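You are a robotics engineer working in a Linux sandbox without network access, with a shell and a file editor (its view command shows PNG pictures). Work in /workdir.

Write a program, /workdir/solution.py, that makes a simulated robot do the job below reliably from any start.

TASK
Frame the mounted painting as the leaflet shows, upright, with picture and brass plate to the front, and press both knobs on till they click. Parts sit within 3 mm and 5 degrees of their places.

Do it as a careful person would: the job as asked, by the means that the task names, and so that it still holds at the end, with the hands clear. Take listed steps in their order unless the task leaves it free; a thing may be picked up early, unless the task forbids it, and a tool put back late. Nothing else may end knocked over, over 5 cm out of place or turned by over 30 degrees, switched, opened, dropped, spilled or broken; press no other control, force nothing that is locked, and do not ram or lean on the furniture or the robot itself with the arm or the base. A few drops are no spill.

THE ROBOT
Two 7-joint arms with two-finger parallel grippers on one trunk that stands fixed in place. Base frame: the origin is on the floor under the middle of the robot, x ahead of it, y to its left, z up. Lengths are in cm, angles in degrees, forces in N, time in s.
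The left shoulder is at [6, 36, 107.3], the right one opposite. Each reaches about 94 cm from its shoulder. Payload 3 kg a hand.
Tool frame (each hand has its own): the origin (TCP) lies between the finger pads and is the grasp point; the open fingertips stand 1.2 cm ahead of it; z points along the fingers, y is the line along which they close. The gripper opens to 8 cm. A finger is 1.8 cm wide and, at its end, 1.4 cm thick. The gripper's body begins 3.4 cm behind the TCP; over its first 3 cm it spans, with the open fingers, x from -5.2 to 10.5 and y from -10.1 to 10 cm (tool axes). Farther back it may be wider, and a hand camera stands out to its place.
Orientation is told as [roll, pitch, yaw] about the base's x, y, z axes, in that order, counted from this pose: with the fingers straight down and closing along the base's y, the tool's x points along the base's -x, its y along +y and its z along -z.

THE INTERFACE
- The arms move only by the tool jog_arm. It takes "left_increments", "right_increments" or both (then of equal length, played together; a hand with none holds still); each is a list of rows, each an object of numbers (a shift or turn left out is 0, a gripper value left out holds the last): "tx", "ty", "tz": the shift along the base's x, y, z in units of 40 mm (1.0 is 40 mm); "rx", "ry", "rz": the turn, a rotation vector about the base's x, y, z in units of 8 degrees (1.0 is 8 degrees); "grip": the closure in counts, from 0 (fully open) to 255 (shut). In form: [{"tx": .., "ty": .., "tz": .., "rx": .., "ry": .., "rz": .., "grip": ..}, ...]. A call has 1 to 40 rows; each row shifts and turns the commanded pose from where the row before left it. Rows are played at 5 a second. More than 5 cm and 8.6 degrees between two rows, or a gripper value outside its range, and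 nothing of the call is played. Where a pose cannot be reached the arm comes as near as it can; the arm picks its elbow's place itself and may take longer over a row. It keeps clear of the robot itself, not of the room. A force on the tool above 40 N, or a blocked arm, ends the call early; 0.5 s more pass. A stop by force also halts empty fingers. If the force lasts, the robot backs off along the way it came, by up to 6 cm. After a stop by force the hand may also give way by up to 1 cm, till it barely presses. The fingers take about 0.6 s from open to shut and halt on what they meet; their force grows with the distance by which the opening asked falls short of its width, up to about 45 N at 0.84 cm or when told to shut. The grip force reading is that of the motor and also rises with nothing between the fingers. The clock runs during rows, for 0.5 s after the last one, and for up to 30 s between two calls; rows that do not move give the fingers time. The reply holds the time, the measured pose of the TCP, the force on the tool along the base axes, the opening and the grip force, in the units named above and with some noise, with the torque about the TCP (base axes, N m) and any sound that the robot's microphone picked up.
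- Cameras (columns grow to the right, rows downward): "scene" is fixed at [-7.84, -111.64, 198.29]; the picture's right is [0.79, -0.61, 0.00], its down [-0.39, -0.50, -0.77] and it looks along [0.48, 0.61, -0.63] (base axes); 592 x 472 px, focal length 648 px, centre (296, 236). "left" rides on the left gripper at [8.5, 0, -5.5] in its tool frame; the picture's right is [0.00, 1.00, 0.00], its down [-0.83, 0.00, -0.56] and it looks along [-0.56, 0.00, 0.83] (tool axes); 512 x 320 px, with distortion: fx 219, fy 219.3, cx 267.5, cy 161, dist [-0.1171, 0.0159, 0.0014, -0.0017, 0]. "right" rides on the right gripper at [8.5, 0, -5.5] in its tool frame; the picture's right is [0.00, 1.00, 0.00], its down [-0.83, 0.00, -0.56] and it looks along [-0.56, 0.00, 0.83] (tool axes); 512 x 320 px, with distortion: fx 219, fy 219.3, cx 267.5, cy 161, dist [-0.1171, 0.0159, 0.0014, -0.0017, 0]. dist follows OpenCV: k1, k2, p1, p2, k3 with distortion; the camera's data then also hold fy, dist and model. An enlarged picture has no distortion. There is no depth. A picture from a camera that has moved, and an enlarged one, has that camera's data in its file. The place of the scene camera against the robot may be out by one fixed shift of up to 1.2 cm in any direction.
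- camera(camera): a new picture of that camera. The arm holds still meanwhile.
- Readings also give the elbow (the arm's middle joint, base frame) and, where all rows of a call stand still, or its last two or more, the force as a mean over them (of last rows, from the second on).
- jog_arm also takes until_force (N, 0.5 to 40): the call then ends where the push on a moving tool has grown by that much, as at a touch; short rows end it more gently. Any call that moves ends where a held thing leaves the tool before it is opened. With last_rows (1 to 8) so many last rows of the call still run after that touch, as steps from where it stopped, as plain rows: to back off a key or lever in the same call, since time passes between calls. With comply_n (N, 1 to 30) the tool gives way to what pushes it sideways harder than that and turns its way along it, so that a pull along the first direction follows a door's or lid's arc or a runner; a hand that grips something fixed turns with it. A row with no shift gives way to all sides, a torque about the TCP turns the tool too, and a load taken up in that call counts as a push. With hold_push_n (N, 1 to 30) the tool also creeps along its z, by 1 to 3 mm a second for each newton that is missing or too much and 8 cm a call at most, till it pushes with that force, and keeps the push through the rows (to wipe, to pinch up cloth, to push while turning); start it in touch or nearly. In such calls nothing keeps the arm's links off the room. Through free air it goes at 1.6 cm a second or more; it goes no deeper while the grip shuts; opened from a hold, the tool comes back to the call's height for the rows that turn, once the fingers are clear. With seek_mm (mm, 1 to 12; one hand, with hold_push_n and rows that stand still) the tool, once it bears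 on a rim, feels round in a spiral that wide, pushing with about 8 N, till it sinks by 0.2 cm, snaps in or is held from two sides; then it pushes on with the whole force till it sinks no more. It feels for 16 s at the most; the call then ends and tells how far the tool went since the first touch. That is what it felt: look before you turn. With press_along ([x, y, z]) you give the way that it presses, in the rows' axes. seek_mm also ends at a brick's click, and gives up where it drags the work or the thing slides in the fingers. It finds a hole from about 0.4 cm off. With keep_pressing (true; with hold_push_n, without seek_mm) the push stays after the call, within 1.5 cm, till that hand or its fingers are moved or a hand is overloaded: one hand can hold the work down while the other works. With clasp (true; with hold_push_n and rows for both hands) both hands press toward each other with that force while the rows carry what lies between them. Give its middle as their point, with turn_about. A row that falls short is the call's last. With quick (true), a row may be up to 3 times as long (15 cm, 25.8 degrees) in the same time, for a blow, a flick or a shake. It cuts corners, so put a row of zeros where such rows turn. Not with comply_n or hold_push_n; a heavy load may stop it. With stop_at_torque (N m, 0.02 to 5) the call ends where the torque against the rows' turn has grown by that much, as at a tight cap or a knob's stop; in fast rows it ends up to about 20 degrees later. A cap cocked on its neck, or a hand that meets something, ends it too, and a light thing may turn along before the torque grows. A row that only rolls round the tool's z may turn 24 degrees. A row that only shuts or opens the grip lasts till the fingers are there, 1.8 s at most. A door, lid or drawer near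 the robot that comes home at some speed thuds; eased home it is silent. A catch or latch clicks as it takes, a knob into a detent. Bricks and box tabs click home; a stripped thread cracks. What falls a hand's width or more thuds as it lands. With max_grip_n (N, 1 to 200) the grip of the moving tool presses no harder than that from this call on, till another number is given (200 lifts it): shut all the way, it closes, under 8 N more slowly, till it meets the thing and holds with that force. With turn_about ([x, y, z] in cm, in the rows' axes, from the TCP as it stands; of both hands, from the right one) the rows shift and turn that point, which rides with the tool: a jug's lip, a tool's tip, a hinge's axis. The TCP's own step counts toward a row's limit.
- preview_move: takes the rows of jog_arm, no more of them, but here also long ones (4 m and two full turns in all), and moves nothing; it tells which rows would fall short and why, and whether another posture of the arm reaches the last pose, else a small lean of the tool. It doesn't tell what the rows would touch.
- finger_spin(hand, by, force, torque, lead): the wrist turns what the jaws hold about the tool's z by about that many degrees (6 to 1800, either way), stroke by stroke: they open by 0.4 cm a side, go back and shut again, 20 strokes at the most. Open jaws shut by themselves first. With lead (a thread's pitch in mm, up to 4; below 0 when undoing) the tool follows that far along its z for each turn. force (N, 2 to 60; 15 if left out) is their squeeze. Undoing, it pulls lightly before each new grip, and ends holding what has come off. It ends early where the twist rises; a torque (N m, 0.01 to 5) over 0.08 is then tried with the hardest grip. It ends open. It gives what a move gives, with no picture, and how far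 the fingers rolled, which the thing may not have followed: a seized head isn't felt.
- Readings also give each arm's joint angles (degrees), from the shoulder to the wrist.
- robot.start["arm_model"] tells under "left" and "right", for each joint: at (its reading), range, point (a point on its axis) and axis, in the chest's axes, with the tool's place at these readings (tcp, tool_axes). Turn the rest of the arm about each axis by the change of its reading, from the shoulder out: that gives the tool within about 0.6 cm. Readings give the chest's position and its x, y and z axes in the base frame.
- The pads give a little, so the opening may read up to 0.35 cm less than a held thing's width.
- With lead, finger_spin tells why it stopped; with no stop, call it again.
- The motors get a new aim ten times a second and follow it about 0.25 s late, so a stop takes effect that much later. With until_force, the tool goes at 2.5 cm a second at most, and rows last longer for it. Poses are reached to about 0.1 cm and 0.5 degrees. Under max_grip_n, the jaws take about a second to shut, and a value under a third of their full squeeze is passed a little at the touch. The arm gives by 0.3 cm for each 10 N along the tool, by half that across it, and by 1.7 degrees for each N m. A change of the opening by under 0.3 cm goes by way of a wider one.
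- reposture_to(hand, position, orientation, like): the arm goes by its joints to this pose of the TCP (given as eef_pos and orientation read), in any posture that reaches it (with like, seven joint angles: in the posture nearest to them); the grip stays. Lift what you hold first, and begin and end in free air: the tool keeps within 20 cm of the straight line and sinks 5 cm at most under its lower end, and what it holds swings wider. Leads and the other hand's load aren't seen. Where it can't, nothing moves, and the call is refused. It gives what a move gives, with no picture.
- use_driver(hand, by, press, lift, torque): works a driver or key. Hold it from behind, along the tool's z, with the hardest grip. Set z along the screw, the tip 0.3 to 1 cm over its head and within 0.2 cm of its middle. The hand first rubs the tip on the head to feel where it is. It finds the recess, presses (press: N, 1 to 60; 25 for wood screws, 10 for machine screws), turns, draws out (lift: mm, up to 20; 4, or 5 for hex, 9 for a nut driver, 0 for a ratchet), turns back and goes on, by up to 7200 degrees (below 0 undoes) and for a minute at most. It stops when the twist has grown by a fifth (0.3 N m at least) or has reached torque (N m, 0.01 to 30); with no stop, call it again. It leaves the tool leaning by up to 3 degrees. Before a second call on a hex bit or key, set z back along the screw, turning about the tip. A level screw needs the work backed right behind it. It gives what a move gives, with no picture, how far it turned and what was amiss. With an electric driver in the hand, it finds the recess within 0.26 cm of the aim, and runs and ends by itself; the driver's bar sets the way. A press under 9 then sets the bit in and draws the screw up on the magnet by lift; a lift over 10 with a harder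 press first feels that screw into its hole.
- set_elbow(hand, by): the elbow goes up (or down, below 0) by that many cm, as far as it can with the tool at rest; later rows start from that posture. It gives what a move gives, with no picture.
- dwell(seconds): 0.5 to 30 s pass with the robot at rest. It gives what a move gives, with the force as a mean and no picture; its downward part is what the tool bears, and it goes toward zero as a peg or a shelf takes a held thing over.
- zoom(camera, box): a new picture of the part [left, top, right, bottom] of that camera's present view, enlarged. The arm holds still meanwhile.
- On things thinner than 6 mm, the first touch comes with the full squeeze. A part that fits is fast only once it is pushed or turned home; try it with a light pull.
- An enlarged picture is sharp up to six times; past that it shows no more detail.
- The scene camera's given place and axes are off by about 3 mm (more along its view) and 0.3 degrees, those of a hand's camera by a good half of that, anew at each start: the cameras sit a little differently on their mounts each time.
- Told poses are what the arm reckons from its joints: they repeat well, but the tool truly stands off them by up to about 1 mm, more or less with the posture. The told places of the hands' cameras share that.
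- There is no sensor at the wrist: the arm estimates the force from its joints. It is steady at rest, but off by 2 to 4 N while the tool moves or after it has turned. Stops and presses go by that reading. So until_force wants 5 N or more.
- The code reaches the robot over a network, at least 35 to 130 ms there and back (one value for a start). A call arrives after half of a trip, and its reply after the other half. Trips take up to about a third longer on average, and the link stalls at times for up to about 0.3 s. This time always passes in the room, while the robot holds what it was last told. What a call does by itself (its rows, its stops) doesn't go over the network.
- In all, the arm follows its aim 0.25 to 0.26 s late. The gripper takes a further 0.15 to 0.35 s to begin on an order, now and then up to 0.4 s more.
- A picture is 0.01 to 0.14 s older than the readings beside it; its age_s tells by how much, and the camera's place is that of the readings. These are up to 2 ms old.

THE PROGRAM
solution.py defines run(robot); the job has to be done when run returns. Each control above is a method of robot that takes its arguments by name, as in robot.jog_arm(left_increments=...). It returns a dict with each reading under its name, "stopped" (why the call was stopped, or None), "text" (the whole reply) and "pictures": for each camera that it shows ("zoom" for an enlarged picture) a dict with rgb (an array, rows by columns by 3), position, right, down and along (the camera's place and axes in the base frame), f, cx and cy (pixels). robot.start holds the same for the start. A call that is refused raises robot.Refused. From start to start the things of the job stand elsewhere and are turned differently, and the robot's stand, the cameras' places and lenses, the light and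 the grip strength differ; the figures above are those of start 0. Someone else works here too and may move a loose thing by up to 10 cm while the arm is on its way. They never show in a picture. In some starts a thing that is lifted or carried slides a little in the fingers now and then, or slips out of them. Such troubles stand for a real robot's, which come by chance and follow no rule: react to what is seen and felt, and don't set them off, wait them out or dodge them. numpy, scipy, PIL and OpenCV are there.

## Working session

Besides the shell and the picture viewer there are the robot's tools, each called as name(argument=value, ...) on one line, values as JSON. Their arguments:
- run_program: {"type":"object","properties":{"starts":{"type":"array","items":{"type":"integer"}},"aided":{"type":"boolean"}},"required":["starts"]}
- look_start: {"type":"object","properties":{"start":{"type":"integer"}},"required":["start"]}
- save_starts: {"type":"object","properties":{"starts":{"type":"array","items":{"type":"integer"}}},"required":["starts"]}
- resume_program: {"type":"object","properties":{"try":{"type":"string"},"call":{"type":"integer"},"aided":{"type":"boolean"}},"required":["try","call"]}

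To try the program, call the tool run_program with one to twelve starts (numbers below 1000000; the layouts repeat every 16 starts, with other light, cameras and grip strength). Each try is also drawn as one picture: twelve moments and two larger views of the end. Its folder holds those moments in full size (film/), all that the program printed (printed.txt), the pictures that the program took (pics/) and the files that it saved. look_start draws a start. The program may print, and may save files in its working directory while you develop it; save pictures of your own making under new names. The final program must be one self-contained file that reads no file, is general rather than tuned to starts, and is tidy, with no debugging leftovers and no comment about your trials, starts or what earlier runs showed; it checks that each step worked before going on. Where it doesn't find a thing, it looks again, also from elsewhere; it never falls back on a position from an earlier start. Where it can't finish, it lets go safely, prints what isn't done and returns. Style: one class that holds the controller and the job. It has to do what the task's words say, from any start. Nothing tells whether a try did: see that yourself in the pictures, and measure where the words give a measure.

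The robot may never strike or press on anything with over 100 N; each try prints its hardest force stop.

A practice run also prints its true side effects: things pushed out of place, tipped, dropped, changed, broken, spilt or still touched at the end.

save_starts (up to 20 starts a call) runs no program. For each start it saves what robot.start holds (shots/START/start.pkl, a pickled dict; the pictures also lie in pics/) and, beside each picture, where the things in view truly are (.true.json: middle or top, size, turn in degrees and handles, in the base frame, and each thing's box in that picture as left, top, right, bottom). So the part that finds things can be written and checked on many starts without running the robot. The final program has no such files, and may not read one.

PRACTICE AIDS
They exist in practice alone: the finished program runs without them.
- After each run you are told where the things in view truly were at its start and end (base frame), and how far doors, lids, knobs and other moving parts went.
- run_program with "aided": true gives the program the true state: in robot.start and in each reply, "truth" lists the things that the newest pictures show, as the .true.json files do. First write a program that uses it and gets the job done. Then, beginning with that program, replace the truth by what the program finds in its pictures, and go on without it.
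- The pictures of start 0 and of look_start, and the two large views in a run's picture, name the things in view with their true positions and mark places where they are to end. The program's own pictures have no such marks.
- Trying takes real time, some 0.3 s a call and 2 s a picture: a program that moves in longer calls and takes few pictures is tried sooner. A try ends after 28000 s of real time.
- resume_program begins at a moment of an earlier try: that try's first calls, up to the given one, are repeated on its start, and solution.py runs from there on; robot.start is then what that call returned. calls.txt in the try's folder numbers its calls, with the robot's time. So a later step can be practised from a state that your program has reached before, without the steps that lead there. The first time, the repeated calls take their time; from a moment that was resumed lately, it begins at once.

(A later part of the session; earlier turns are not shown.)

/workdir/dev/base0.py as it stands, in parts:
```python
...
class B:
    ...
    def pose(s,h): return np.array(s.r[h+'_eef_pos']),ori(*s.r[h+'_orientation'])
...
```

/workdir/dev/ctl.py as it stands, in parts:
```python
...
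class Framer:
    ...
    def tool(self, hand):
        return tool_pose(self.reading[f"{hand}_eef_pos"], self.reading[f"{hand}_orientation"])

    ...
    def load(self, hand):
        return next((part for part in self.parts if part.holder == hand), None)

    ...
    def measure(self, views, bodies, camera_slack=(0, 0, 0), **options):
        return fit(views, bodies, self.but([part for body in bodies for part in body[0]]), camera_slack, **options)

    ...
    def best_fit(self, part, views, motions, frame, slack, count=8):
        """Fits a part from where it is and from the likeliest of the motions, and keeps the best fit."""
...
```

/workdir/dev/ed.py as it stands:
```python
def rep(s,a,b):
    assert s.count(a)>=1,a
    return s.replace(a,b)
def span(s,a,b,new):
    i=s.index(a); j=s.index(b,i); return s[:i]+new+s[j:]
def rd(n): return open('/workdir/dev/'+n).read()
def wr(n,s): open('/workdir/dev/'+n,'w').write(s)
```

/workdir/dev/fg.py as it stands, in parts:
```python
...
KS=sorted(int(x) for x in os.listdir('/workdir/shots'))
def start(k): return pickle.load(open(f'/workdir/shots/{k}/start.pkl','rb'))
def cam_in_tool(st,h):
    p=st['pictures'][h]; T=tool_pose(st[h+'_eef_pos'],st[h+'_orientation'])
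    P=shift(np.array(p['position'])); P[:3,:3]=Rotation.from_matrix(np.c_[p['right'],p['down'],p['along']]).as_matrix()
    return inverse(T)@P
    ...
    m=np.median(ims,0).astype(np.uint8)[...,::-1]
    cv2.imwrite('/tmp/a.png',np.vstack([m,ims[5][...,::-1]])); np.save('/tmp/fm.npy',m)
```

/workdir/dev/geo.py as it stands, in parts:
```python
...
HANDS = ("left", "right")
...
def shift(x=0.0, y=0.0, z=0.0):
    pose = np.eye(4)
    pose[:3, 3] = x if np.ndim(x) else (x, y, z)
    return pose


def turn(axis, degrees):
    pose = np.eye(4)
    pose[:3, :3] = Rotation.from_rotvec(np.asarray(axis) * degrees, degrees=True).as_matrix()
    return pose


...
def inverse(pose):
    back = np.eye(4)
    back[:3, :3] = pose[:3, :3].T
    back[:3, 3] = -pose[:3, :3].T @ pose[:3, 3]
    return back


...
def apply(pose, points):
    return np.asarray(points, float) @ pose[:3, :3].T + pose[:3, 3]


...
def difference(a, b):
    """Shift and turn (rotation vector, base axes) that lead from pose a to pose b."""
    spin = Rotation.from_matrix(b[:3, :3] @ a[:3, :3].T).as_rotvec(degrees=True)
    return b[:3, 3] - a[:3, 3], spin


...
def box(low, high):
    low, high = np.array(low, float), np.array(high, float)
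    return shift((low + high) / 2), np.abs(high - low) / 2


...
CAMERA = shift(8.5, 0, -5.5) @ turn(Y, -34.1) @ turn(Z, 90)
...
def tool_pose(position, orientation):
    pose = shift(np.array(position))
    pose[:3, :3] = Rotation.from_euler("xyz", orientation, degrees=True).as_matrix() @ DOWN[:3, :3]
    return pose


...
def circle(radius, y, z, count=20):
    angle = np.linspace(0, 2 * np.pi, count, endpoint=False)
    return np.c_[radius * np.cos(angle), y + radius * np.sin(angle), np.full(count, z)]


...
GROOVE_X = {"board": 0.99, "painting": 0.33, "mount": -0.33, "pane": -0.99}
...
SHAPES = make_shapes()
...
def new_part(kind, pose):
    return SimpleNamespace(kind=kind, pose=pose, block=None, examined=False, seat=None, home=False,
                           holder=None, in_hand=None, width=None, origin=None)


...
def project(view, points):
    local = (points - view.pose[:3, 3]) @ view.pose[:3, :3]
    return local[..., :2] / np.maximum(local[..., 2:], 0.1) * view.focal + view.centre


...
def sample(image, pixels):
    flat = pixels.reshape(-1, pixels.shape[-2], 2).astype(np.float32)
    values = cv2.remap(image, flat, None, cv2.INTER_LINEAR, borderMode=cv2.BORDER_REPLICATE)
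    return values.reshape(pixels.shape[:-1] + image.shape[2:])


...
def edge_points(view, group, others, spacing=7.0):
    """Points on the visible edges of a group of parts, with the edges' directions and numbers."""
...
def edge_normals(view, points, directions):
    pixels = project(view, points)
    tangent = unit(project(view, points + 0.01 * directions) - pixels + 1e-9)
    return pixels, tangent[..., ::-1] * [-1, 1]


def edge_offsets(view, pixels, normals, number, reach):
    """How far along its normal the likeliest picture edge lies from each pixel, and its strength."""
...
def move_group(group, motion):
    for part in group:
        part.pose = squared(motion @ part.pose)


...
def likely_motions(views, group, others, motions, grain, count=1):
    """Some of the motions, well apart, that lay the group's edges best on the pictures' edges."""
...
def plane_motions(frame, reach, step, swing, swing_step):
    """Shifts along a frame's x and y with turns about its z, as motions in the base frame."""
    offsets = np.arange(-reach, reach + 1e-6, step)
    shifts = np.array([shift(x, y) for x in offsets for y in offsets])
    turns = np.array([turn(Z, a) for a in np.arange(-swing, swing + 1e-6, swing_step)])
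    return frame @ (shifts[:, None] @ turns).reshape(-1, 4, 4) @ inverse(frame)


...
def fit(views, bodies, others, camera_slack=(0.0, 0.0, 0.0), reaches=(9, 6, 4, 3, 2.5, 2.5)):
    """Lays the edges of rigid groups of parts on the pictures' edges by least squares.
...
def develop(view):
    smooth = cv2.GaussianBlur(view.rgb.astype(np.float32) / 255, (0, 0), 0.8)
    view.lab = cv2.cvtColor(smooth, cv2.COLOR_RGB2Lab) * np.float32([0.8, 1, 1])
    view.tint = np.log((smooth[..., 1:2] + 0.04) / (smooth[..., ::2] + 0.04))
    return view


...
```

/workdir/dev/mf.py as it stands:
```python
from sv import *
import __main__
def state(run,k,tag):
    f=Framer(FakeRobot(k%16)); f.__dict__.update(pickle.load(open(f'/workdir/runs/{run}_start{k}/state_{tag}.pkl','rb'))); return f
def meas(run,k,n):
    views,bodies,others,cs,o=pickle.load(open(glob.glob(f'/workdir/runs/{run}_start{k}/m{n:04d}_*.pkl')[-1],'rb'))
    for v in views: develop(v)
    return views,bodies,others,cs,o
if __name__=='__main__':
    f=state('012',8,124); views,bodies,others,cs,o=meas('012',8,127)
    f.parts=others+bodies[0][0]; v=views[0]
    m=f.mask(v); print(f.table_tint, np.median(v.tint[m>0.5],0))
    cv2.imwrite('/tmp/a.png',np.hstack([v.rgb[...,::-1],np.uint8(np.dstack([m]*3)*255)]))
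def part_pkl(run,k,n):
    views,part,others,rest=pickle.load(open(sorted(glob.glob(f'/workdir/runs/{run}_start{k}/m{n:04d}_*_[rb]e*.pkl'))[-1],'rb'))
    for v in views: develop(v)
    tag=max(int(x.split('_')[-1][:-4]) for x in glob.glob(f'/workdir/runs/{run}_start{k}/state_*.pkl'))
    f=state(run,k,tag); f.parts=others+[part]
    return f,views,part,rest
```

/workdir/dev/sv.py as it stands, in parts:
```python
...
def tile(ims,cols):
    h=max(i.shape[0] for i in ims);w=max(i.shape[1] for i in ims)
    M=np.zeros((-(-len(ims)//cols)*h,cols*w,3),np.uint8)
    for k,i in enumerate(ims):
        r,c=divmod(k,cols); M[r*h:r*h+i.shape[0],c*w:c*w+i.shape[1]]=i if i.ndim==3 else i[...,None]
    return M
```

```bash
cd /workdir/dev && cat >> fg.py <<'E'
def finger_view(st,h,C):
    p=st['pictures'][h]; K=np.array([[p['f'],0,p['cx']-.5],[0,p['fy'],p['cy']-.5],[0,0,1]])
    F=p['f']*2; K2=np.array([[F,0,256],[0,F,-20],[0,0,1]])
    rgb=cv2.undistort(np.asarray(p['rgb']),K,np.array(p['dist'],float),None,K2) if 0 else cv2.remap(np.asarray(p['rgb']),*cv2.initUndistortRectifyMap(K,np.array(p['dist'],float),None,K2,(512,320),cv2.CV_32FC1),cv2.INTER_CUBIC)
    return develop(SimpleNamespace(camera=h,rgb=rgb,pose=C.copy(),robot=[],focal=F,centre=np.array([256.,-20])))
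def pads(x=0.87,y=4.9,top=0.93,low=-0.55,low2=-0.55):
    E=[]
    for s in(1,-1):
        for a,b in (((x,y,top-.15),(x,y,low+.15)),((x-.2,y,low),(-x+.2,y,low)),((x,y-.15,top),(x,y-.8,top)),((-x,y-.15,low2),(-x,y-.7,low2))):
            E.append(np.r_[np.array(a)*[1,s,1],np.array(b)*[1,s,1],X,X,1])
    return SimpleNamespace(boxes=[box((-.1,)*3,(.1,)*3)],edges=np.array(E))
E
sed -i 's/^if __name__==.__main__.:/if 0:/' fg.py
cat > k.py <<'E'
from fg import *
Cs=np.array([cam_in_tool(start(k),h) for k in KS for h in HANDS])
print(Cs[:,:3,3].mean(0).round(3).tolist(),Cs[:,:3,3].std(0),np.mean([difference(CAMERA,C)[1] for C in Cs],0))
C0=shift(8.5,0,-5.48)@turn(Y,-34.22)@turn(Z,90)
S.SHAPES['pads']=pads()
V={(k,h):finger_view(start(k),h,C0) for k in KS for h in HANDS}
def go():
    R=[];O=[]
    for (k,h),v in V.items():
        v.pose=C0.copy(); p=new_part('pads',np.eye(4))
        m,c=fit([v],[([p],np.eye(4),np.zeros(6))],[],(0.2,0.02,0),reaches=(14,10,6,4,3,2.5))
        P,D,n=edge_points(v,[p],[]); px,nr=edge_normals(v,P,D); o,st=edge_offsets(v,px,nr,n,3)
        O.append([np.median(o[n==i]) for i in range(8)])
        R.append(np.r_[c[h][:3],np.degrees(c[h][3:6]),m[0][0]])
    return np.array(R),np.array(O)
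R,O=go(); np.set_printoptions(precision=3)
print(R.mean(0),R.std(0),R[:,6].min()); print(O.mean(0),O.std(0))
for (k,h),r in zip(V,R):
    if k>=38: print(k,h,r)
v=V[48,'left']; im=v.rgb[...,::-1].copy(); im=cv2.resize(im,None,fx=2,fy=2)
for u in project(v,edge_points(v,[new_part('pads',np.eye(4))],[])[0]): cv2.circle(im,(int(u[0]*2+1),int(u[1]*2+1)),1,(255,0,255),-1)
cv2.imwrite('/tmp/a.png',im)
E
python3 k.py
```

```text
[8.508, -0.008, -5.474] [0.06 0.06 0.01] [ 0.01 -0.12  0.01]
[ 0.     0.022  0.005  0.    -0.    -0.     0.735] [0.104 0.097 0.233 0.    0.001 0.002 0.059] 0.4031572862139904
[-0.261    nan  0.014 -0.446  0.374 -2.16   0.152  0.072] [0.88    nan 0.546 0.664 1.248 2.225 0.568 0.566]
38 left [-0.229  0.091  0.06   0.    -0.001 -0.001  0.763]
38 right [ 0.178 -0.031  0.161  0.     0.001  0.002  0.765]
39 left [-0.004  0.18  -0.115 -0.    -0.002 -0.005  0.703]
39 right [ 0.188 -0.191 -0.201  0.    -0.001 -0.004  0.715]
40 left [-0.126  0.073 -0.109 -0.    -0.001 -0.002  0.715]
40 right [ 0.129  0.026 -0.095 -0.     0.002  0.003  0.715]
41 left [-0.022  0.093  0.31   0.    -0.     0.001  0.777]
41 right [ 0.028 -0.111  0.063  0.    -0.001 -0.001  0.748]
42 left [-0.047  0.074 -0.386 -0.    -0.001 -0.003  0.744]
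42 right [-0.077 -0.168  0.066  0.    -0.001 -0.001  0.708]
43 left [-0.108 -0.02   0.206  0.    -0.001 -0.001  0.765]
43 right [ 0.174  0.021 -0.141 -0.     0.    -0.     0.765]
44 left [ 0.083  0.097  0.076 -0.    -0.001 -0.003  0.725]
44 right [-0.134  0.086  0.405  0.    -0.001 -0.     0.842]
45 left [-0.058 -0.028 -0.12   0.    -0.     0.     0.661]
45 right [ 0.028  0.001  0.228 -0.    -0.001 -0.001  0.725]
46 left [-0.124 -0.154  0.068  0.    -0.     0.     0.758]
46 right [ 0.19   0.079 -0.091 -0.     0.001  0.003  0.733]
47 left [ 0.135  0.116 -0.551 -0.001 -0.    -0.002  0.726]
47 right [ 0.113  0.127  0.05  -0.     0.001  0.003  0.725]
48 left [-0.058  0.21  -0.238 -0.     0.001  0.003  0.71 ]
48 right [-0.173 -0.087 -0.025  0.    -0.     0.001  0.756]
49 left [-0.032  0.077  0.436  0.    -0.    -0.001  0.786]
49 right [ 0.051  0.04  -0.113 -0.     0.001  0.001  0.71 ]
50 left [-0.026 -0.077 -0.03   0.    -0.001 -0.003  0.739]
50 right [ 0.024  0.178 -0.015 -0.     0.001  0.002  0.625]
51 left [ 0.076 -0.053  0.064  0.    -0.001 -0.003  0.73 ]
51 right [-0.03   0.058  0.01  -0.     0.001  0.004  0.707]
54 left [-0.05  -0.054 -0.402  0.    -0.001 -0.003  0.718]
54 right [-0.13  -0.038  0.202  0.     0.001  0.002  0.765]
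59 left [ 0.092  0.142 -0.188 -0.    -0.    -0.002  0.71 ]
59 right [-0.035  0.026  0.098  0.     0.     0.001  0.699]
```

View /tmp/a.png

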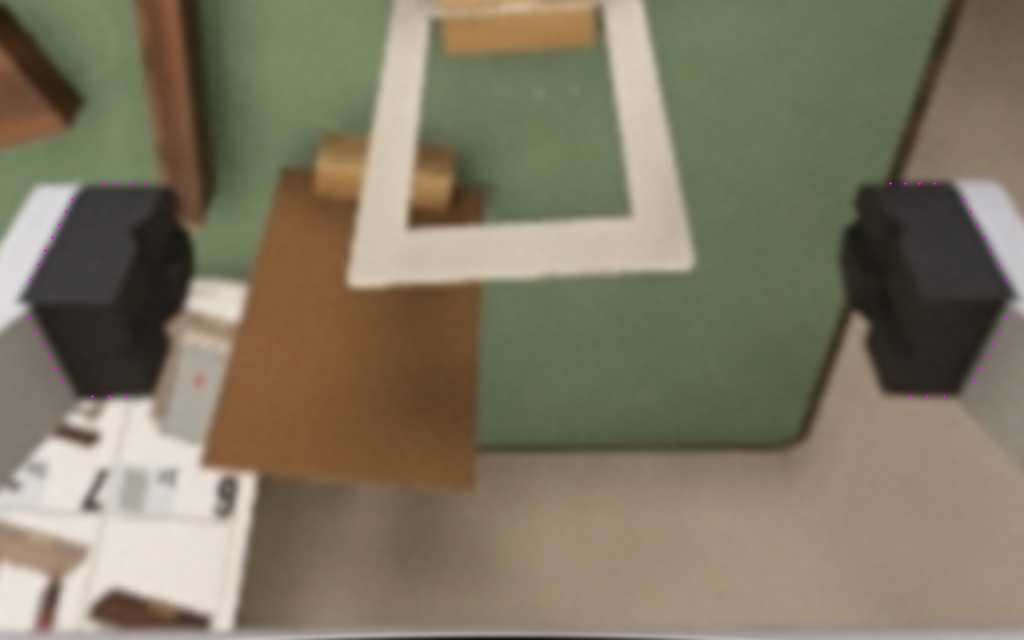

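```bash
cd /workdir/dev && python3 - <<'E'
from ed import *
s=open('fg.py').read()
s=s.replace("def pads(x=0.87,y=4.9,top=0.93,low=-0.55,low2=-0.55):","def pads(x=0.87,y=4.9,top=0.93,low=-0.55,low2=-0.55,y2=4.82):").replace("((x-.2,y,low),(-x+.2,y,low))","((x-.3,y2,low),(-x+.3,y2,low))").replace("((-x,y-.15,low2),(-x,y-.7,low2))","((-x,y-.25,low2),(-x,y-.75,low2))")
open('fg.py','w').write(s)
E
cat > k.py <<'E'
from fg import *
np.set_printoptions(precision=3)
C0=shift(8.5,0,-5.475)@turn(Y,-34.22)@turn(Z,90)
V={(k,h):finger_view(start(k),h,C0) for k in KS for h in HANDS}
def go(**a):
    S.SHAPES['pads']=pads(**a)
    R=[];O=[]
    for (k,h),v in V.items():
        v.pose=C0.copy(); p=new_part('pads',np.eye(4))
        m,c=fit([v],[([p],np.eye(4),np.zeros(6))],[],(0.2,0.15,0),reaches=(14,10,6,4,3,2.5))
        P,D,n=edge_points(v,[p],[]); px,nr=edge_normals(v,P,D); o,st=edge_offsets(v,px,nr,n,4)
        O.append([np.median(o[n==i]) for i in range(8)])
        R.append(np.r_[c[h][:3],np.degrees(c[h][3:6]),m[0][0]])
    R,O=np.array(R),np.array(O)
    print(a,R.mean(0),R.std(0),R[:,6].min()); print('  ',np.nanmean(O,0),np.nanstd(O,0))
    return R
go(); go(y2=4.8,y=4.91); R=go(y2=4.78,y=4.91,top=0.92,low2=-0.56)
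E
python3 k.py
```

```text
{} [ 0.003  0.03   0.013  0.    -0.01  -0.009  0.99 ] [0.101 0.095 0.222 0.014 0.034 0.075 0.074] 0.3731943824964837
   [-0.086  0.089 -0.007 -0.256  0.163 -0.144  0.256  0.059] [0.133 0.252 0.306 0.411 0.135 0.285 0.389 0.342]
{'y2': 4.8, 'y': 4.91} [ 0.007  0.025  0.025 -0.001 -0.005 -0.006  0.986] [0.098 0.097 0.214 0.015 0.029 0.072 0.078] 0.3731943824964837
   [ 0.258 -0.436  0.33   0.22  -0.23   0.285 -0.138 -0.341] [0.161 0.379 0.391 0.641 0.16  0.29  0.329 0.522]
{'y2': 4.78, 'y': 4.91, 'top': 0.92, 'low2': -0.56} [ 0.007  0.031  0.03  -0.002  0.     0.002  0.942] [0.095 0.097 0.206 0.015 0.026 0.067 0.095] 0.3670255572460691
   [ 0.425 -1.483  0.295  0.339 -0.485  1.187 -0.197 -0.51 ] [0.484 0.948 0.463 0.831 0.437 0.813 0.3   0.648]
```

```bash
cd /workdir/dev && cat >> fg.py <<'E'
C0=shift(8.5,0,-5.475)@turn(Y,-34.22)@turn(Z,90)
S.SHAPES['pads']=pads()
def finger_cal(k,h):
    v=finger_view(start(k),h,C0); p=new_part('pads',np.eye(4))
    mot=np.array([shift(*d) for d in itertools.product(np.arange(-.6,.61,.1),repeat=3)])
    move_group([p],likely_motions([v],[p],[],mot,0.08)[0])
    m,c=fit([v],[([p],v.pose,np.array([.3,.3,.3,0,0,.1]))],[])
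    return inverse(C0)@inverse(p.pose)@C0,m[0][0]
def base_offset(k):
    st=start(k)
    return np.mean([np.array(st['pictures'][h]['position'])-apply(tool_pose(st[h+'_eef_pos'],st[h+'_orientation']),C0[:3,3]) for h in HANDS],0)
E
cat > k.py <<'E'
from fg import *
import copy
np.set_printoptions(precision=2)
print('min share',min(finger_cal(k,h)[1] for k in KS for h in HANDS))
ALL={m:[] for m in 'abc'}
for run,k in [('017',k) for k in(39,40,41,42,44,45)]+[('018',k) for k in(46,47,48,49,50,54,59)]:
    E={h:finger_cal(k,h)[0] for h in HANDS}; off=base_offset(k)
    # plinth + fingers
    fn=[x for x in sorted(glob.glob(f'/workdir/runs/{run}_start{k}/m00*_plinth.pkl'))][0]
    views,bodies,others,cs,o=pickle.load(open(fn,'rb'))
    for v in views: develop(v); v.pose=shift(-off)@v.pose@E[v.camera]
    r=[]
    for v in views:
        b=copy.deepcopy(bodies); m=fit([v],[(b[0][0],b[0][1],np.array([.5,.5,.2,.03,.03,2]))],others,reaches=(16,12,9,6,4,3,2.5,2.5))[0]; r.append(b[0][0][0].pose[:3,3])
    r=np.array(r); 
    print(k,'plinth per view',(r-r.mean(0)).round(2).tolist())
    res={}
    for fn in sorted(glob.glob(f'/workdir/runs/{run}_start{k}/m0*_best.pkl')):
        n=int(os.path.basename(fn)[1:5]); kind=fn.split('_')[-2]
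        if kind not in GROOVE_X or len(res.get(kind,[]))>=2: continue
        f,views,part,(tool,slack)=part_pkl(run,k,n)
        if slack[0]!=0.5 or part.holder is None: continue
        start_=part.pose; out=[]
        for mode in 'ab':
            vs=[copy.copy(v) for v in views]
            if mode=='b':
                for v in vs: v.pose=shift(-off)@v.pose@inverse(f.camera_error[v.camera])@E[v.camera]; v.focal/=f.focal_scale[v.camera]
            part.pose=start_
            q=f.best_fit(part,vs,plane_motions(tool@turn(X,90),2.1,.3,24,1.),tool,slack,3) if 0 else f.measure(vs,[([part],tool,slack)])[0][0][0]
            d=np.r_[difference(inverse(tool)@start_,inverse(tool)@part.pose)]; out.append((round(float(q),2),round(float(d[1]),2),round(float(d[3]),2))); ALL[mode].append(out[-1])
        res.setdefault(kind,[]).append(out)
        print('   ',kind,part.holder[0],out)
for m in 'ab': print(m,np.mean(ALL[m],0),np.std(ALL[m],0))
E
time python3 k.py
```

```text
min share 0.9153514720445153
39 plinth per view [[-0.01, -0.06, -0.0], [0.05, -0.12, -0.0], [-0.01, -0.05, 0.08], [0.03, 0.08, -0.01], [-0.06, 0.14, -0.06], [-0.01, 0.02, -0.01]]
    board l [(0.8, 0.07, -0.25), (0.86, 0.11, -0.26)]
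    board l [(0.85, 0.26, -0.72), (0.93, 0.28, -0.61)]
    painting r [(0.99, -0.03, -0.07), (0.98, 0.05, -0.14)]
    painting r [(0.98, 0.01, -0.02), (0.98, 0.08, -0.09)]
    mount l [(0.96, 0.01, -0.12), (0.96, 0.05, -0.15)]
    mount l [(0.98, 0.03, -0.09), (0.98, 0.17, -0.33)]
    pane r [(0.9, -0.2, 0.04), (0.98, -0.01, -0.08)]
    pane r [(0.94, -0.0, -0.18), (0.94, 0.07, -0.23)]
40 plinth per view [[0.01, -0.0, -0.06], [-0.06, -0.09, -0.05], [-0.06, -0.02, -0.05], [0.09, -0.01, 0.09], [0.01, 0.09, 0.04], [0.01, 0.03, 0.03]]
    board l [(0.93, 0.12, -0.2), (0.86, 0.22, -0.46)]
    board l [(0.94, 0.04, -0.3), (0.9, 0.13, -0.58)]
    painting r [(0.98, 0.03, -0.16), (0.98, 0.0, -0.19)]
    painting r [(0.94, -0.03, 0.09), (0.99, -0.07, 0.22)]
    mount l [(1.0, 0.07, 0.04), (0.97, 0.02, 0.02)]
    mount l [(0.98, -0.14, 0.53), (0.96, -0.1, 0.14)]
    pane r [(0.98, -0.01, -0.01), (0.96, -0.04, -0.02)]
    pane r [(0.97, 0.02, 0.02), (1.0, -0.02, 0.03)]
41 plinth per view [[0.09, 0.03, 0.05], [-0.06, -0.05, 0.05], [-0.02, 0.04, 0.05], [0.06, -0.07, -0.02], [0.01, 0.06, -0.09], [-0.08, -0.02, -0.04]]
    board l [(0.96, 0.1, -0.32), (0.89, 0.11, -0.29)]
    board l [(0.93, -0.05, 0.31), (0.87, 0.0, 0.12)]
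    painting r [(0.99, -0.02, -0.13), (0.99, 0.02, -0.1)]
    painting r [(1.0, 0.03, -0.13), (0.98, 0.07, -0.11)]
    mount l [(0.82, 0.04, -0.15), (0.81, 0.03, -0.12)]
    mount l [(0.99, -0.02, -0.03), (0.98, -0.02, 0.04)]
    pane r [(0.99, -0.05, -0.08), (1.0, -0.03, -0.02)]
    pane r [(0.99, 0.09, -0.18), (0.95, 0.28, -0.83)]
42 plinth per view [[0.01, -0.08, -0.06], [0.06, -0.06, -0.01], [0.02, -0.11, -0.03], [0.04, 0.1, 0.05], [-0.04, 0.14, -0.01], [-0.09, 0.01, 0.05]]
    board l [(0.94, -0.19, 0.54), (0.9, 0.07, 0.11)]
    board l [(0.88, -0.05, -0.21), (0.88, 0.17, -0.49)]
    painting r [(0.99, 0.07, -0.27), (0.97, -0.0, -0.16)]
    painting r [(0.97, 0.01, -0.02), (0.97, -0.09, 0.16)]
    mount r [(0.95, 0.06, -0.17), (0.95, -0.01, -0.08)]
    mount r [(0.92, 0.09, -0.35), (0.94, 0.01, -0.18)]
    pane r [(0.89, -0.05, 0.25), (0.99, -0.01, -0.12)]
    pane r [(0.99, -0.03, -0.01), (0.99, -0.12, 0.19)]
44 plinth per view [[0.04, 0.02, -0.08], [-0.03, -0.05, 0.05], [-0.1, 0.04, -0.0], [0.13, -0.0, 0.04], [-0.06, 0.08, -0.07], [0.03, -0.09, 0.06]]
    board l [(0.86, 0.14, -0.15), (0.87, 0.06, -0.19)]
    board l [(0.91, -0.09, 0.36), (0.67, 0.08, -0.29)]
    painting r [(1.0, -0.09, 0.15), (0.98, 0.06, -0.19)]
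    painting r [(0.99, 0.01, -0.05), (0.93, 0.01, 0.43)]
    mount l [(1.0, 0.13, 0.2), (0.98, 0.01, -0.07)]
    mount l [(1.0, -0.0, 0.11), (0.85, 0.03, -0.04)]
    pane r [(1.0, -0.13, 0.08), (1.0, 0.01, -0.21)]
    pane r [(1.0, 0.1, -0.01), (0.98, -0.01, 0.13)]
45 plinth per view [[0.04, 0.03, -0.07], [-0.07, -0.06, -0.01], [-0.12, -0.01, -0.06], [0.15, -0.03, 0.11], [0.0, 0.05, -0.02], [0.0, 0.02, 0.05]]
    board l [(0.81, 0.28, -0.51), (0.85, 0.11, -0.42)]
    board l [(0.83, 0.01, -0.14), (0.88, -0.15, 0.34)]
46 plinth per view [[0.04, 0.05, 0.06], [-0.0, -0.0, -0.22], [-0.01, -0.04, -0.03], [0.1, -0.06, 0.08], [-0.04, 0.06, 0.1], [-0.08, -0.01, 0.01]]
    board l [(0.89, 0.1, -0.11), (0.84, 0.15, -0.5)]
    board l [(0.9, 0.04, -0.03), (0.95, -0.01, 0.05)]
    painting r [(0.98, 0.09, -0.35), (1.0, 0.02, -0.17)]
    painting r [(0.99, 0.07, -0.3), (1.0, 0.01, -0.11)]
    mount l [(0.82, 0.05, -0.08), (0.88, 0.02, 0.06)]
    mount l [(0.85, 0.03, -0.26), (0.97, 0.05, 0.02)]
    pane r [(0.97, 0.08, -0.13), (0.99, 0.02, -0.04)]
    pane r [(0.98, 0.06, -0.11), (0.98, 0.0, -0.03)]
47 plinth per view [[0.04, 0.07, 0.0], [-0.08, -0.06, -0.03], [-0.05, 0.01, 0.02], [0.05, -0.05, 0.02], [0.03, 0.04, -0.01], [0.01, -0.0, -0.0]]
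    board l [(0.89, 0.13, -0.41), (0.87, 0.12, -0.27)]
    board l [(0.98, 0.04, -0.14), (0.99, 0.08, -0.15)]
    painting r [(0.88, 0.04, -0.14), (0.99, 0.02, -0.13)]
    painting r [(0.9, 0.05, -0.2), (1.0, 0.04, -0.23)]
    mount l [(0.95, 0.11, -0.34), (0.97, 0.12, -0.32)]
    mount l [(0.91, 0.06, -0.32), (0.94, 0.07, -0.28)]
    pane r [(0.83, -0.01, -0.14), (0.89, 0.0, 0.02)]
    pane r [(0.9, 0.01, -0.1), (0.87, 0.02, -0.09)]
48 plinth per view [[-0.04, -0.1, -0.02], [-0.01, -0.11, -0.09], [0.05, -0.04, -0.02], [0.08, 0.06, 0.05], [-0.02, 0.12, 0.02], [-0.06, 0.07, 0.05]]
    board l [(0.59, -0.38, 1.3), (0.86, 0.06, -0.23)]
    board l [(0.75, -0.4, 1.19), (0.92, -0.0, -0.15)]
    painting r [(1.0, -0.09, -0.03), (0.98, -0.01, -0.09)]
    painting r [(1.0, -0.08, -0.02), (0.98, 0.0, -0.09)]
    mount l [(0.79, -0.4, 1.3), (0.98, -0.07, 0.16)]
    mount l [(0.8, -0.39, 1.2), (1.0, -0.09, 0.25)]
49 plinth per view [[-0.0, -0.04, -0.06], [-0.03, -0.06, 0.05], [-0.06, -0.04, 0.07], [0.12, 0.0, 0.03], [0.0, 0.12, -0.06], [-0.03, 0.01, -0.03]]
    board l [(0.86, 0.01, -0.17), (0.8, 0.12, -0.3)]
    board l [(0.88, 0.02, -0.18), (0.88, 0.13, -0.48)]
    painting r [(0.97, 0.03, -0.13), (0.94, -0.02, -0.02)]
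    painting r [(1.0, 0.03, -0.1), (0.98, 0.01, -0.09)]
    mount l [(0.92, 0.14, -0.54), (0.97, 0.05, -0.18)]
    mount l [(1.0, -0.07, 0.22), (1.0, 0.04, -0.09)]
    pane r [(0.99, 0.0, -0.06), (0.99, -0.03, -0.03)]
    pane r [(0.96, 0.04, -0.07), (0.97, 0.01, -0.03)]
50 plinth per view [[-0.05, -0.16, -0.05], [-0.06, -0.05, 0.05], [-0.06, 0.05, 0.1], [0.12, -0.02, -0.01], [0.04, 0.08, -0.06], [0.01, 0.11, -0.03]]
    board l [(0.64, 0.24, -0.54), (0.77, 0.13, -0.42)]
    board l [(0.47, -0.22, 0.63), (0.77, 0.04, -0.16)]
    painting r [(0.67, -0.31, 1.05), (0.97, 0.03, -0.08)]
    painting r [(0.65, 0.27, -0.75), (0.98, 0.03, -0.11)]
    mount l [(0.73, 0.2, -0.6), (0.97, 0.07, -0.34)]
    mount l [(0.71, 0.43, -1.25), (1.0, -0.03, -0.07)]
    pane r [(0.98, -0.07, -0.2), (0.91, -0.17, 0.61)]
    pane r [(0.99, -0.07, -0.18), (0.99, 0.03, 0.0)]
54 plinth per view [[-0.04, 0.02, -0.06], [-0.01, -0.04, 0.04], [-0.02, 0.01, 0.05], [0.06, -0.01, 0.0], [-0.01, 0.01, -0.07], [0.02, 0.02, 0.04]]
    board l [(0.94, 0.1, -0.16), (0.86, 0.1, -0.29)]
    board l [(0.94, 0.1, -0.14), (0.89, 0.09, -0.32)]
    painting r [(0.99, -0.04, -0.1), (0.98, -0.02, 0.04)]
    painting r [(0.92, -0.05, -0.0), (0.96, -0.01, 0.0)]
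    mount r [(1.0, -0.02, -0.34), (1.0, 0.02, -0.16)]
    mount r [(0.92, 0.03, -0.25), (0.92, 0.08, -0.19)]
    pane r [(0.99, -0.03, -0.33), (0.98, 0.02, -0.14)]
    pane r [(0.99, -0.04, -0.25), (0.93, 0.0, -0.04)]
59 plinth per view [[0.05, -0.1, 0.03], [-0.07, -0.14, -0.03], [-0.02, -0.07, 0.01], [0.09, 0.05, -0.0], [0.01, 0.18, 0.0], [-0.06, 0.08, -0.01]]
    board l [(0.76, 0.14, -0.43), (0.81, 0.14, -0.45)]
    board l [(0.75, 0.18, -0.4), (0.86, 0.12, -0.38)]
    painting r [(0.96, 0.1, -0.06), (0.96, 0.02, -0.06)]
    painting r [(0.97, 0.1, -0.12), (0.98, 0.01, -0.07)]
    mount l [(0.52, 0.12, -0.37), (0.97, 0.01, -0.08)]
    mount l [(0.68, 0.11, -0.23), (0.76, 0.03, -0.02)]
    pane r [(0.88, 0.1, -0.13), (0.97, 0.0, -0.01)]
    pane r [(0.88, 0.09, -0.16), (0.98, -0.0, -0.04)]
a [ 0.9   0.02 -0.07] [0.11 0.14 0.39]
b [ 0.94  0.03 -0.12] [0.07 0.08 0.21]
real	0m18.066s
user	0m15.050s
sys	0m1.226s
```

```bash
cd /workdir/dev && cat >> fg.py <<'E'
def recal(run,k,n):
    E={h:finger_cal(k,h)[0] for h in HANDS}; off=base_offset(k)
    f,views,part,(tool,slack)=part_pkl(run,k,n)
    for v in views: v.pose=shift(-off)@v.pose@inverse(f.camera_error[v.camera])@E[v.camera]; v.focal/=f.focal_scale[v.camera]
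    return f,views,part,tool,slack
def unroll(v,pose,ys,zs,x=0):
    P=np.stack(np.broadcast_arrays(x,ys[None],zs[:,None]),-1)
    return sample(v.rgb,project(v,apply(pose,P)))[...,::-1]
E
cat > k.py <<'E'
from fg import *
ims=[];T=[]
for run,k in [('018',47),('018',54),('017',41),('018',46)]:
  for kind in GROOVE_X:
    fn=sorted(glob.glob(f'/workdir/runs/{run}_start{k}/m0*_{kind}_best.pkl'))[0]; n=int(os.path.basename(fn)[1:5])
    f,views,part,tool,slack=recal(run,k,n)
    f.measure(views[:1],[([part],tool,np.array([.5,0,.5,0,4,0]))])
    v=views[1]; side=np.sign(apply(inverse(part.pose),v.pose[:3,3])[1])
    xs=np.arange(-.5,.501,.01); zs=np.arange(17.8,-1.5,-.08)
    P=np.stack(np.broadcast_arrays(xs[None],side*6.35,zs[:,None]),-1)
    im=sample(v.rgb,project(v,apply(part.pose,P)))[...,::-1].copy()
    for x in(35,40,60,65): im[::12,x]=(255,0,255)
    T.append(im)
    if kind=='mount': 
        im=unroll(views[0],part.pose,np.arange(-7.5,7.5,.05),np.arange(18.5,-1,-.05)).copy(); ims.append(im)
        g=np.abs(np.diff(im.astype(float),axis=1)).sum(-1)[200:300].mean(0); print([round(-7.475+.05*i,2) for i in range(1,len(g)-1) if g[i]>12 and g[i]>=g[max(i-4,0):i+5].max()])
        g=np.abs(np.diff(im.astype(float),axis=0)).sum(-1)[:,100:200].mean(1); print([round(18.475-.05*i,2) for i in range(1,len(g)-1) if g[i]>12 and g[i]>=g[max(i-4,0):i+5].max()])
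A=np.hstack(T);B=np.hstack(ims)
cv2.imwrite('/tmp/a.png',tile([A,B],1))
E
python3 k.py
```

```text
[-7.42, -7.07, -6.77, -6.47, -4.38, -3.22, -2.42, 4.43, 6.38]
[18.18, 17.78, 17.23, 15.58, 14.53, 5.68, 2.32, -0.02]
[-6.38, -4.47, -1.77, -1.32, -0.87, -0.47, 0.03, 0.58, 1.12, 1.62, 2.03, 2.58, 3.53, 3.93, 4.38, 6.38, 6.78]
[18.43, 17.23, 16.88, 16.38, 16.08, 15.63, 15.13, 14.58, 7.68, 7.08, 6.73, 5.88, 5.28, 4.88, 4.18, 3.78, 3.38, 3.08, 2.18, -0.02, -0.47]
[-6.97, -6.32, -4.42, -3.72, -3.12, -2.82, -2.42, -1.77, -1.42, -0.97, -0.37, -0.02, 0.58, 2.88, 3.48, 4.48, 6.38]
[16.73, 16.12, 15.63, 14.18, 13.43, 6.62, 6.28, 6.03, 5.68, 5.12, 4.88, 4.33, 4.08, 3.23, 2.58, 2.23, 1.48, 1.18, 0.73, 0.48, -0.02]
[-7.27, -6.88, -6.32, -4.42, -3.97, -3.52, -3.22, -2.82, -1.87, -1.57, -0.87, -0.57, -0.07, 0.43, 0.78, 1.23, 2.23, 2.48, 3.83, 4.33, 6.38]
[9.78, 9.43, 8.83, 8.33, 7.78, 7.43, 6.43, 5.83, 5.38, 5.08, 4.48, 4.23, 3.08, 2.78, 2.43, 2.12, -0.07]
```

View /tmp/a.png

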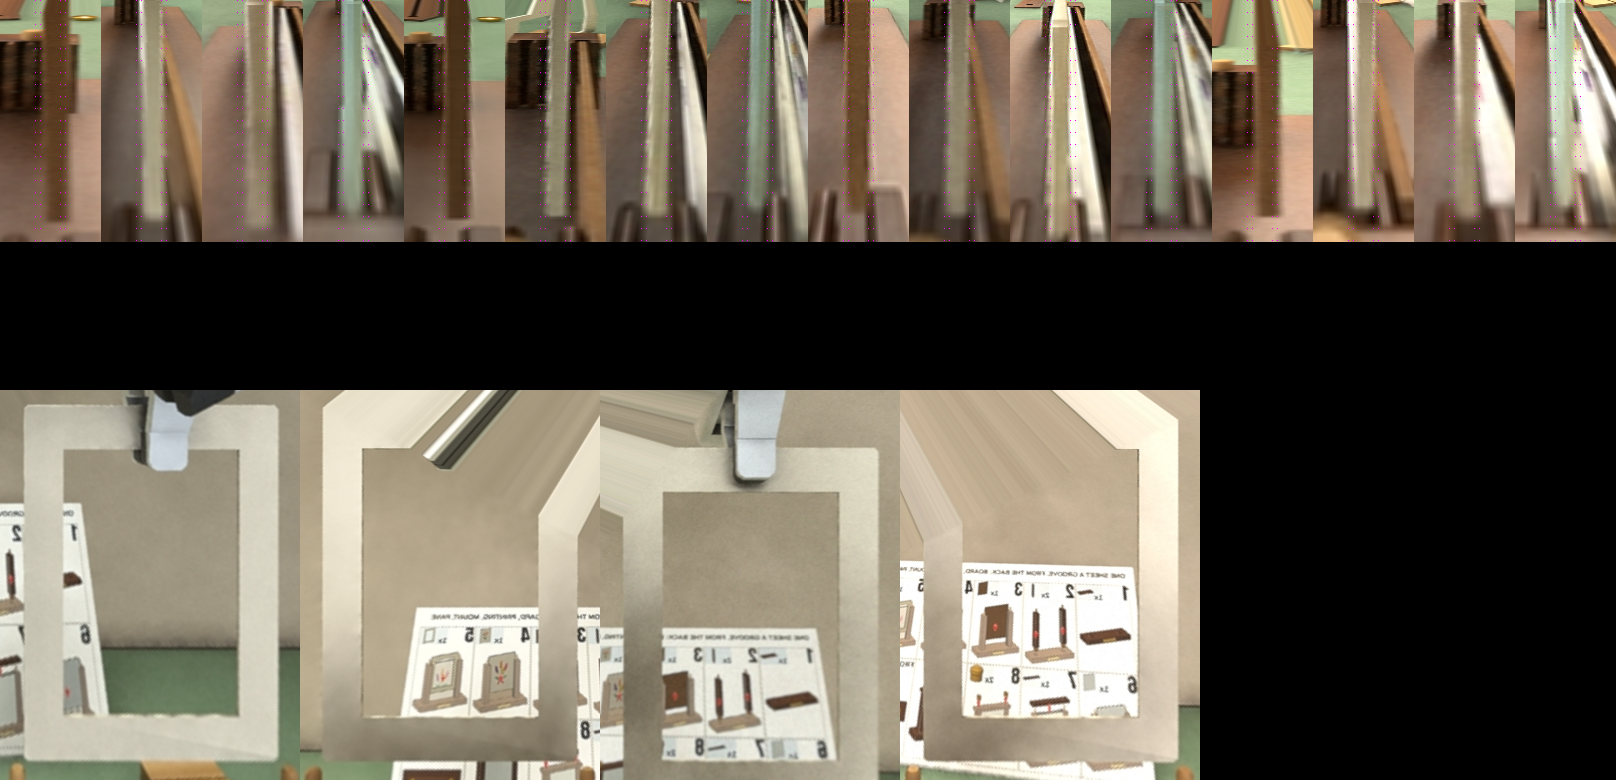

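```bash
cd /workdir/dev && ./lg 018 49 130 175 220; echo; ./lg 018 49 562 605 260; sed -n 575,584p ../runs/018_start49/calls.txt
```

```text
[130 245s] jog right {'uf': 6} [66.06, -64.05, 76.48] F [0.6, 0.2, 1.4] w 1.99 []
[133 248s] m0133_015_knob_refind 0.92 [ 0.06 -0.02 -0. 0.09 0.05 -0.35] up 1.0
[133 248s] parked [ 66.06 -64.03 76.1 ]
[133 248s] === park knob [ 68.22 -11.7 76.1 ]
[133 248s] grip knob right (0, 0) [0. 0. 1.55] 0.1
[137 254s] m0137_016_knob_refind 0.9 [ 0.07 -0.04 0. -0. 0. -1.31] up 1.0
[139 259s] jog right {'uf': 9} [68.26, -11.71, 76.51] F [-1.0, -0.4, 2.4] w 4.18 []
[140 259s] m0140_017_knob_still 0.89 53 [-0.02 0.01 0. -0. 0. -0.4 ]
[141 261s] hold right knob at [0.01 0.01 1.53] z [ 0. 0. -1.] w 1.97 tool [ 68.28 -11.72 76.53] q [ 15. 47. 7. 97. -8. 37. -35.]
[143 266s] rep right {} [69.96, -32.02, 81.53] F [0.4, 0.2, 1.6] w 0.0 ['stopped (right hand): the held thing left the tool; the commanded pose is now the measured one']
[144 268s] TROUBLE the knob slipped out of the right hand ['place_plinth', 'park', 'park', 'travel', 'check_loads']
[172 315s] SURVEY 15 [('leaflet', [108.7, -8.7, 88.2]), ('plinth', [77.9, -18.9, 76.1]), ('pane', [76.4, -54.7, 84.5]), ('mount', [72.0, 17.0, 84.5]), ('board', [86.9, 10.1, 84.5]), ('painting', [91.5, -26.2, 84.5]), ('r

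[564 920s] fit m0564_112_plinth [('plinth', 0.9, 108, ([ 0.06, 0.11, 0.02, 0.05, 0. , -0.2 ]))] 
[564 920s] m0564_113_rail_best 0.96 [ 0.02 -0.04 -0.13 0.06 0.01 0.07] 
[564 920s] seat rail [ 0.96 -0.13]
[564 920s] === install knob
[564 920s] grip knob right (0, 0) [0. 0. 1.55] 0.4
[572 935s] m0572_114_knob_refind 0.95 [-0.01 -0.11 -0. 0. -0. 2.83] up 1.0
[574 940s] jog right {'uf': 9} [66.07, -64.02, 76.6] F [-0.9, -1.4, 1.9] w 4.22 []
[575 940s] m0575_115_knob_still 0.9 60 [0.02 0.03 0. 0. 0. 0.3 ]
[576 942s] hold right knob at [0.01 0. 1.58] z [-0.01 -0. -1. ] w 2.01 tool [ 66.04 -64.02 76.58] q [-14. 46. -11. 98. 13. 37. -30.]
[581 953s] REFUSED reposture_to it found no way there; nothing moved
[582 957s] jog left {} [37.53, -10.52, 104.24] F [3.5, -2.2, -2.1] w 7.96 ["left hand out of reach, approached as far as the arm can: row 12 (row 12: the arm would meet the robot's body;"]
[582 957s] TROUBLE the left arm was stopped on its way ['install', 'install', 'present', 'look_at', 'travel']
[597 980s] SURVEY 15 [('leaflet', [108.7, -8.7, 88.2]), ('plinth', [64.3, -6.1, 76.1]), ('block', [76.6, -55.0, 76.3]), ('block', [71.9, 16.8, 76.3]), ('block', [86.7, 10.1, 76.3]), ('block', [91.4, -26.2, 76.3]), ('knob', [59.8, -72.2, 76.1])]
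[597 980s] === install knob
[601 990s] REFUSED reposture_to it found no way there; nothing moved
[602 992s] jog left {} [40.79, -5.99, 105.42] F [3.2, -2.5, -3.7] w 7.96 ["left hand out of reach, approached as far as the arm can: row 5 (row 5: the arm would meet the robot's body; s"]
[602 992s] TROUBLE the left arm was stopped on its way ['install', 'install', 'present', 'look_at', 'travel']
575 939.8 s zoom
576 941.5 s jog_arm
577 944.0 s jog_arm
578 946.4 s reposture_to
579 949.8 s reposture_to
580 951.6 s reposture_to
581 953.2 s reposture_to
582 957.3 s jog_arm
583 959.4 s reposture_to
584 961.0 s reposture_to
```

```bash
cd /workdir/dev && ./lg 018 59 640 730 200 | grep -v "jog\|settled"; ./lg 018 51 120 185 200
```

```text
[648 1018s] m0648_128_pane_best 1.05 [ 0.02 0.01 0.46 0.13 -0.2 0. ] 
[648 1018s] fit m0648_129_pane [('pane', 1.0, 150, ([-0.09, -0.01, 0.12, -0.23, 0.07, -0. ])), ('plinth', 0.97, 343, ([ 0.01, 0. , 0.02, 0.08, -0.1 , 0.17]))] 
[648 1018s] fit m0648_130_post [('post', 0.98, 68, ([-0.01, -0.02, -0. , -0.13, -0.01, 0.04])), ('post', 0.93, 68, ([-0.02, 0.04, -0. , 0.22, 0.01, -1.53]))] 
[648 1018s] TAP pane right [0. 0.] in depth 1.25 foot [ 0.02 -0.12] [-0.2 0.13 -0.37]
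[650 1025s] fit m0650_131_post [('post', 0.94, 49, ([-0.08, -0.02, 0. , -0.06, -1.39, 0.84])), ('post', 0.53, 47, ([-0.01, -0.01, -0. , 0.59, 0.07, -0.37]))] 
[654 1028s] fit m0654_132_plinth [('plinth', 0.95, 445, ([-0.04, 0.02, 0.01, -0.12, 0.01, -0.21]))] 
[654 1028s] m0654_133_pane_best 1.08 [ 0.03 -0. 0.1 0.01 -0. -0.07] 
[654 1028s] seat pane [1.08 0.1 ]
[654 1028s] === install rail
[654 1028s] grip rail left (0, 0) [0. 0. 1.5] 0.8
[661 1039s] m0661_134_rail_refind 0.73 [ 0.13 0.02 0. -0. 0. 0.21] up 1.0
[664 1044s] m0664_135_rail_still 0.58 83 [ 0.13 -0.09 0. 0. -0. 0.5 ]
[665 1046s] hold left rail at [0. 0.01 1.47] z [-0. 0. -1.] w 3.53 tool [62. 20.12 76.48] q [ 7. 36. 8. 118. -11. 26. -74.]
[675 1062s] m0675_136_rail_best 0.76 [ 0.02 0.21 0.11 -0.02 1.23 0.01] 
[675 1062s] fit m0675_137_rail [('rail', 0.84, 169, ([-0.03, 0.01, 0.13, -0.25, 0.18, -0. ])), ('plinth', 0.98, 224, ([-0.08, -0.04, -0.03, -0.15, -0.05, -0.51]))] 
[679 1065s] m0679_138_rail_best 0.8 [0.01 0.15 0.03 0.06 0.92 0.01] 
[679 1065s] fit m0679_139_rail [('rail', 0.87, 143, ([-0.02, -0. , 0.04, -0.92, -0.04, 0. ])), ('plinth', 0.98, 140, ([ 0.07, -0.01, 0. , -0.02, -0.07, -0.05]))] 
[683 1072s] TAP rail left [0. 0.] OUT depth -0.05 foot [ 0.04 -0.02] [-0.05 -0.2 0.1 ]
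[688 1075s] m0688_140_rail_best 0.85 [ 0. 0.17 0.14 -0.01 1.41 0.01] 
[688 1075s] fit m0688_141_rail [('rail', 0.9, 147, ([-0.03, 0.02, 0.12, -0.42, -0.05, 0. ])), ('plinth', 1.0, 149, ([ 0.02, -0. , -0. , -0.03, -0.07, -0.1 ]))] 
[697 1087s] TAP rail left [-0.03 0.03] OUT depth -0.07 foot [-0.08 -0.02] [ 0.37 -0.49 -0.18]
[702 1090s] m0702_142_rail_best 0.82 [-0.03 0.17 0.11 0.1 1.51 0.01] 
[702 1090s] fit m0702_143_rail [('rail', 0.88, 143, ([-0.02, 0.01, 0.12, -0.5 , -0.1 , 0. ])), ('plinth', 1.0, 155, ([-0. , -0.01, 0. , -0.01, -0.04, 0.02]))] 
[711 1102s] TAP rail left [ 0.01 -0.06] OUT depth -0.03 foot [ 0.11 -0.09] [ 0.3 -0.31 -0.09]
[716 1105s] m0716_144_rail_best 0.86 [ 0.03 0.15 0.13 -0.12 1.51 0. ] 
[716 1105s] fit m0716_145_rail [('rail', 0.89, 143, ([-0.03, 0.02, 0.11, -0.7 , 0.03, -0. ])), ('plinth', 0.99, 146, ([ 0.02, 0. , 0.01, 0.06, -0.01, 0.05]))] 
[725 1116s] TAP rail left [0.05 0.06] OUT depth -0.07 foot [0.08 0.08] [ 0.46 -0.19 0.36]
[730 1120s] m0730_146_rail_best 0.8 [-0.02 0.17 0.11 0.01 1.03 0.01] 
[730 1120s] fit m0730_147_rail [('rail', 0.89, 140, ([-0.04, 0.03, 0.13, -0.67, 0.04, -0. ])), ('plinth', 0.96, 144, ([ 0.02, 0. , 0.01, 0.02, -0. , 0.03]))] 
[126 231s] m0126_013_knob_refind 0.88 [-0.01 0.04 0. 0. 0. 1.5 ] up 1.0
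[128 236s] jog right {'uf': 9} [71.96, -24.41, 76.54] F [2.6, 1.6, 2.7] w 4.24 []
[129 236s] m0129_014_knob_still 0.98 54 [-0.01 -0.01 0. -0. 0. 0.74]
[130 238s] hold right knob at [-0.04 -0.02 1.53] z [-0. -0. -1.] w 2.03 tool [ 71.96 -24.41 76.53] q [ 8. 47. 2. 96. -3. 37. -17.]
[131 241s] jog right {} [72.1, -24.39, 80.96] F [1.4, 1.6, -0.1] w 0.0 ['stopped in row 9 (right hand): the held thing left the tool; the commanded pose is now the measured one']
[132 242s] TROUBLE the knob slipped out of the right hand ['place_plinth', 'park', 'park', 'pick', 'glide', 'check_loads']
[159 286s] SURVEY 15 [('leaflet', [103.2, -16.9, 88.2]), ('plinth', [81.9, -17.6, 76.1]), ('pane', [65.6, -41.2, 84.5]), ('board', [88.6, 6.4, 84.5]), ('mount', [75.7, 13.5, 84.5]), ('painting', [84.9
[166 309s] m0166_015_knob_refind 0.95 [ 0.03 -0.09 -0. -0.39 -1.98 -0.59] up 0.2
[166 309s] examined knob [ 72.6 -25.87 75.95] turned 2 up 0.2 [0.96, 0.96, 0.89, 0.98, 1.0, 0.98]
[166 309s] === park knob [ 70.46 -13.97 76.1 ]
[166 309s] grip knob right (0, 0) [0. 0. 1.55] 0.1
[169 317s] m0169_016_knob_refind 0.88 [ 0.09 -0.13 0. -0. 0. 1.22] up 1.0
[171 323s] jog right {'uf': 9} [70.53, -14.18, 76.55] F [0.9, 1.5, 2.2] w 4.19 []
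[172 323s] m0172_017_knob_still 1.0 54 [ 0. -0.06 0. -0. 0. 0.12]
[173 324s] hold right knob at [-0.05 -0.08 1.54] z [ 0. 0. -1.] w 1.98 tool [ 70.52 -14.19 76.54] q [ 16. 48. 3. 93. -4. 39. -37.]
[179 336s] jog right {'uf': 6} [77.96, -58.06, 76.68] F [-1.4, 0.0, 3.1] w 1.98 ['stopped in row 9 (right hand): TOUCH
[182 338s] m0182_018_knob_refind 0.92 [ 0. -0.02 -0. -0.11 -0.17 1.16] up 1.0
[182 338s] parked [ 78. -58.02 76.1 ]
[182 338s] === park knob [ 72.6 -25.87 75.95]
[182 338s] TROUBLE no hand can get at the knob ['place_plinth', 'park', 'park', 'pick', 'grip', 'grip']
```

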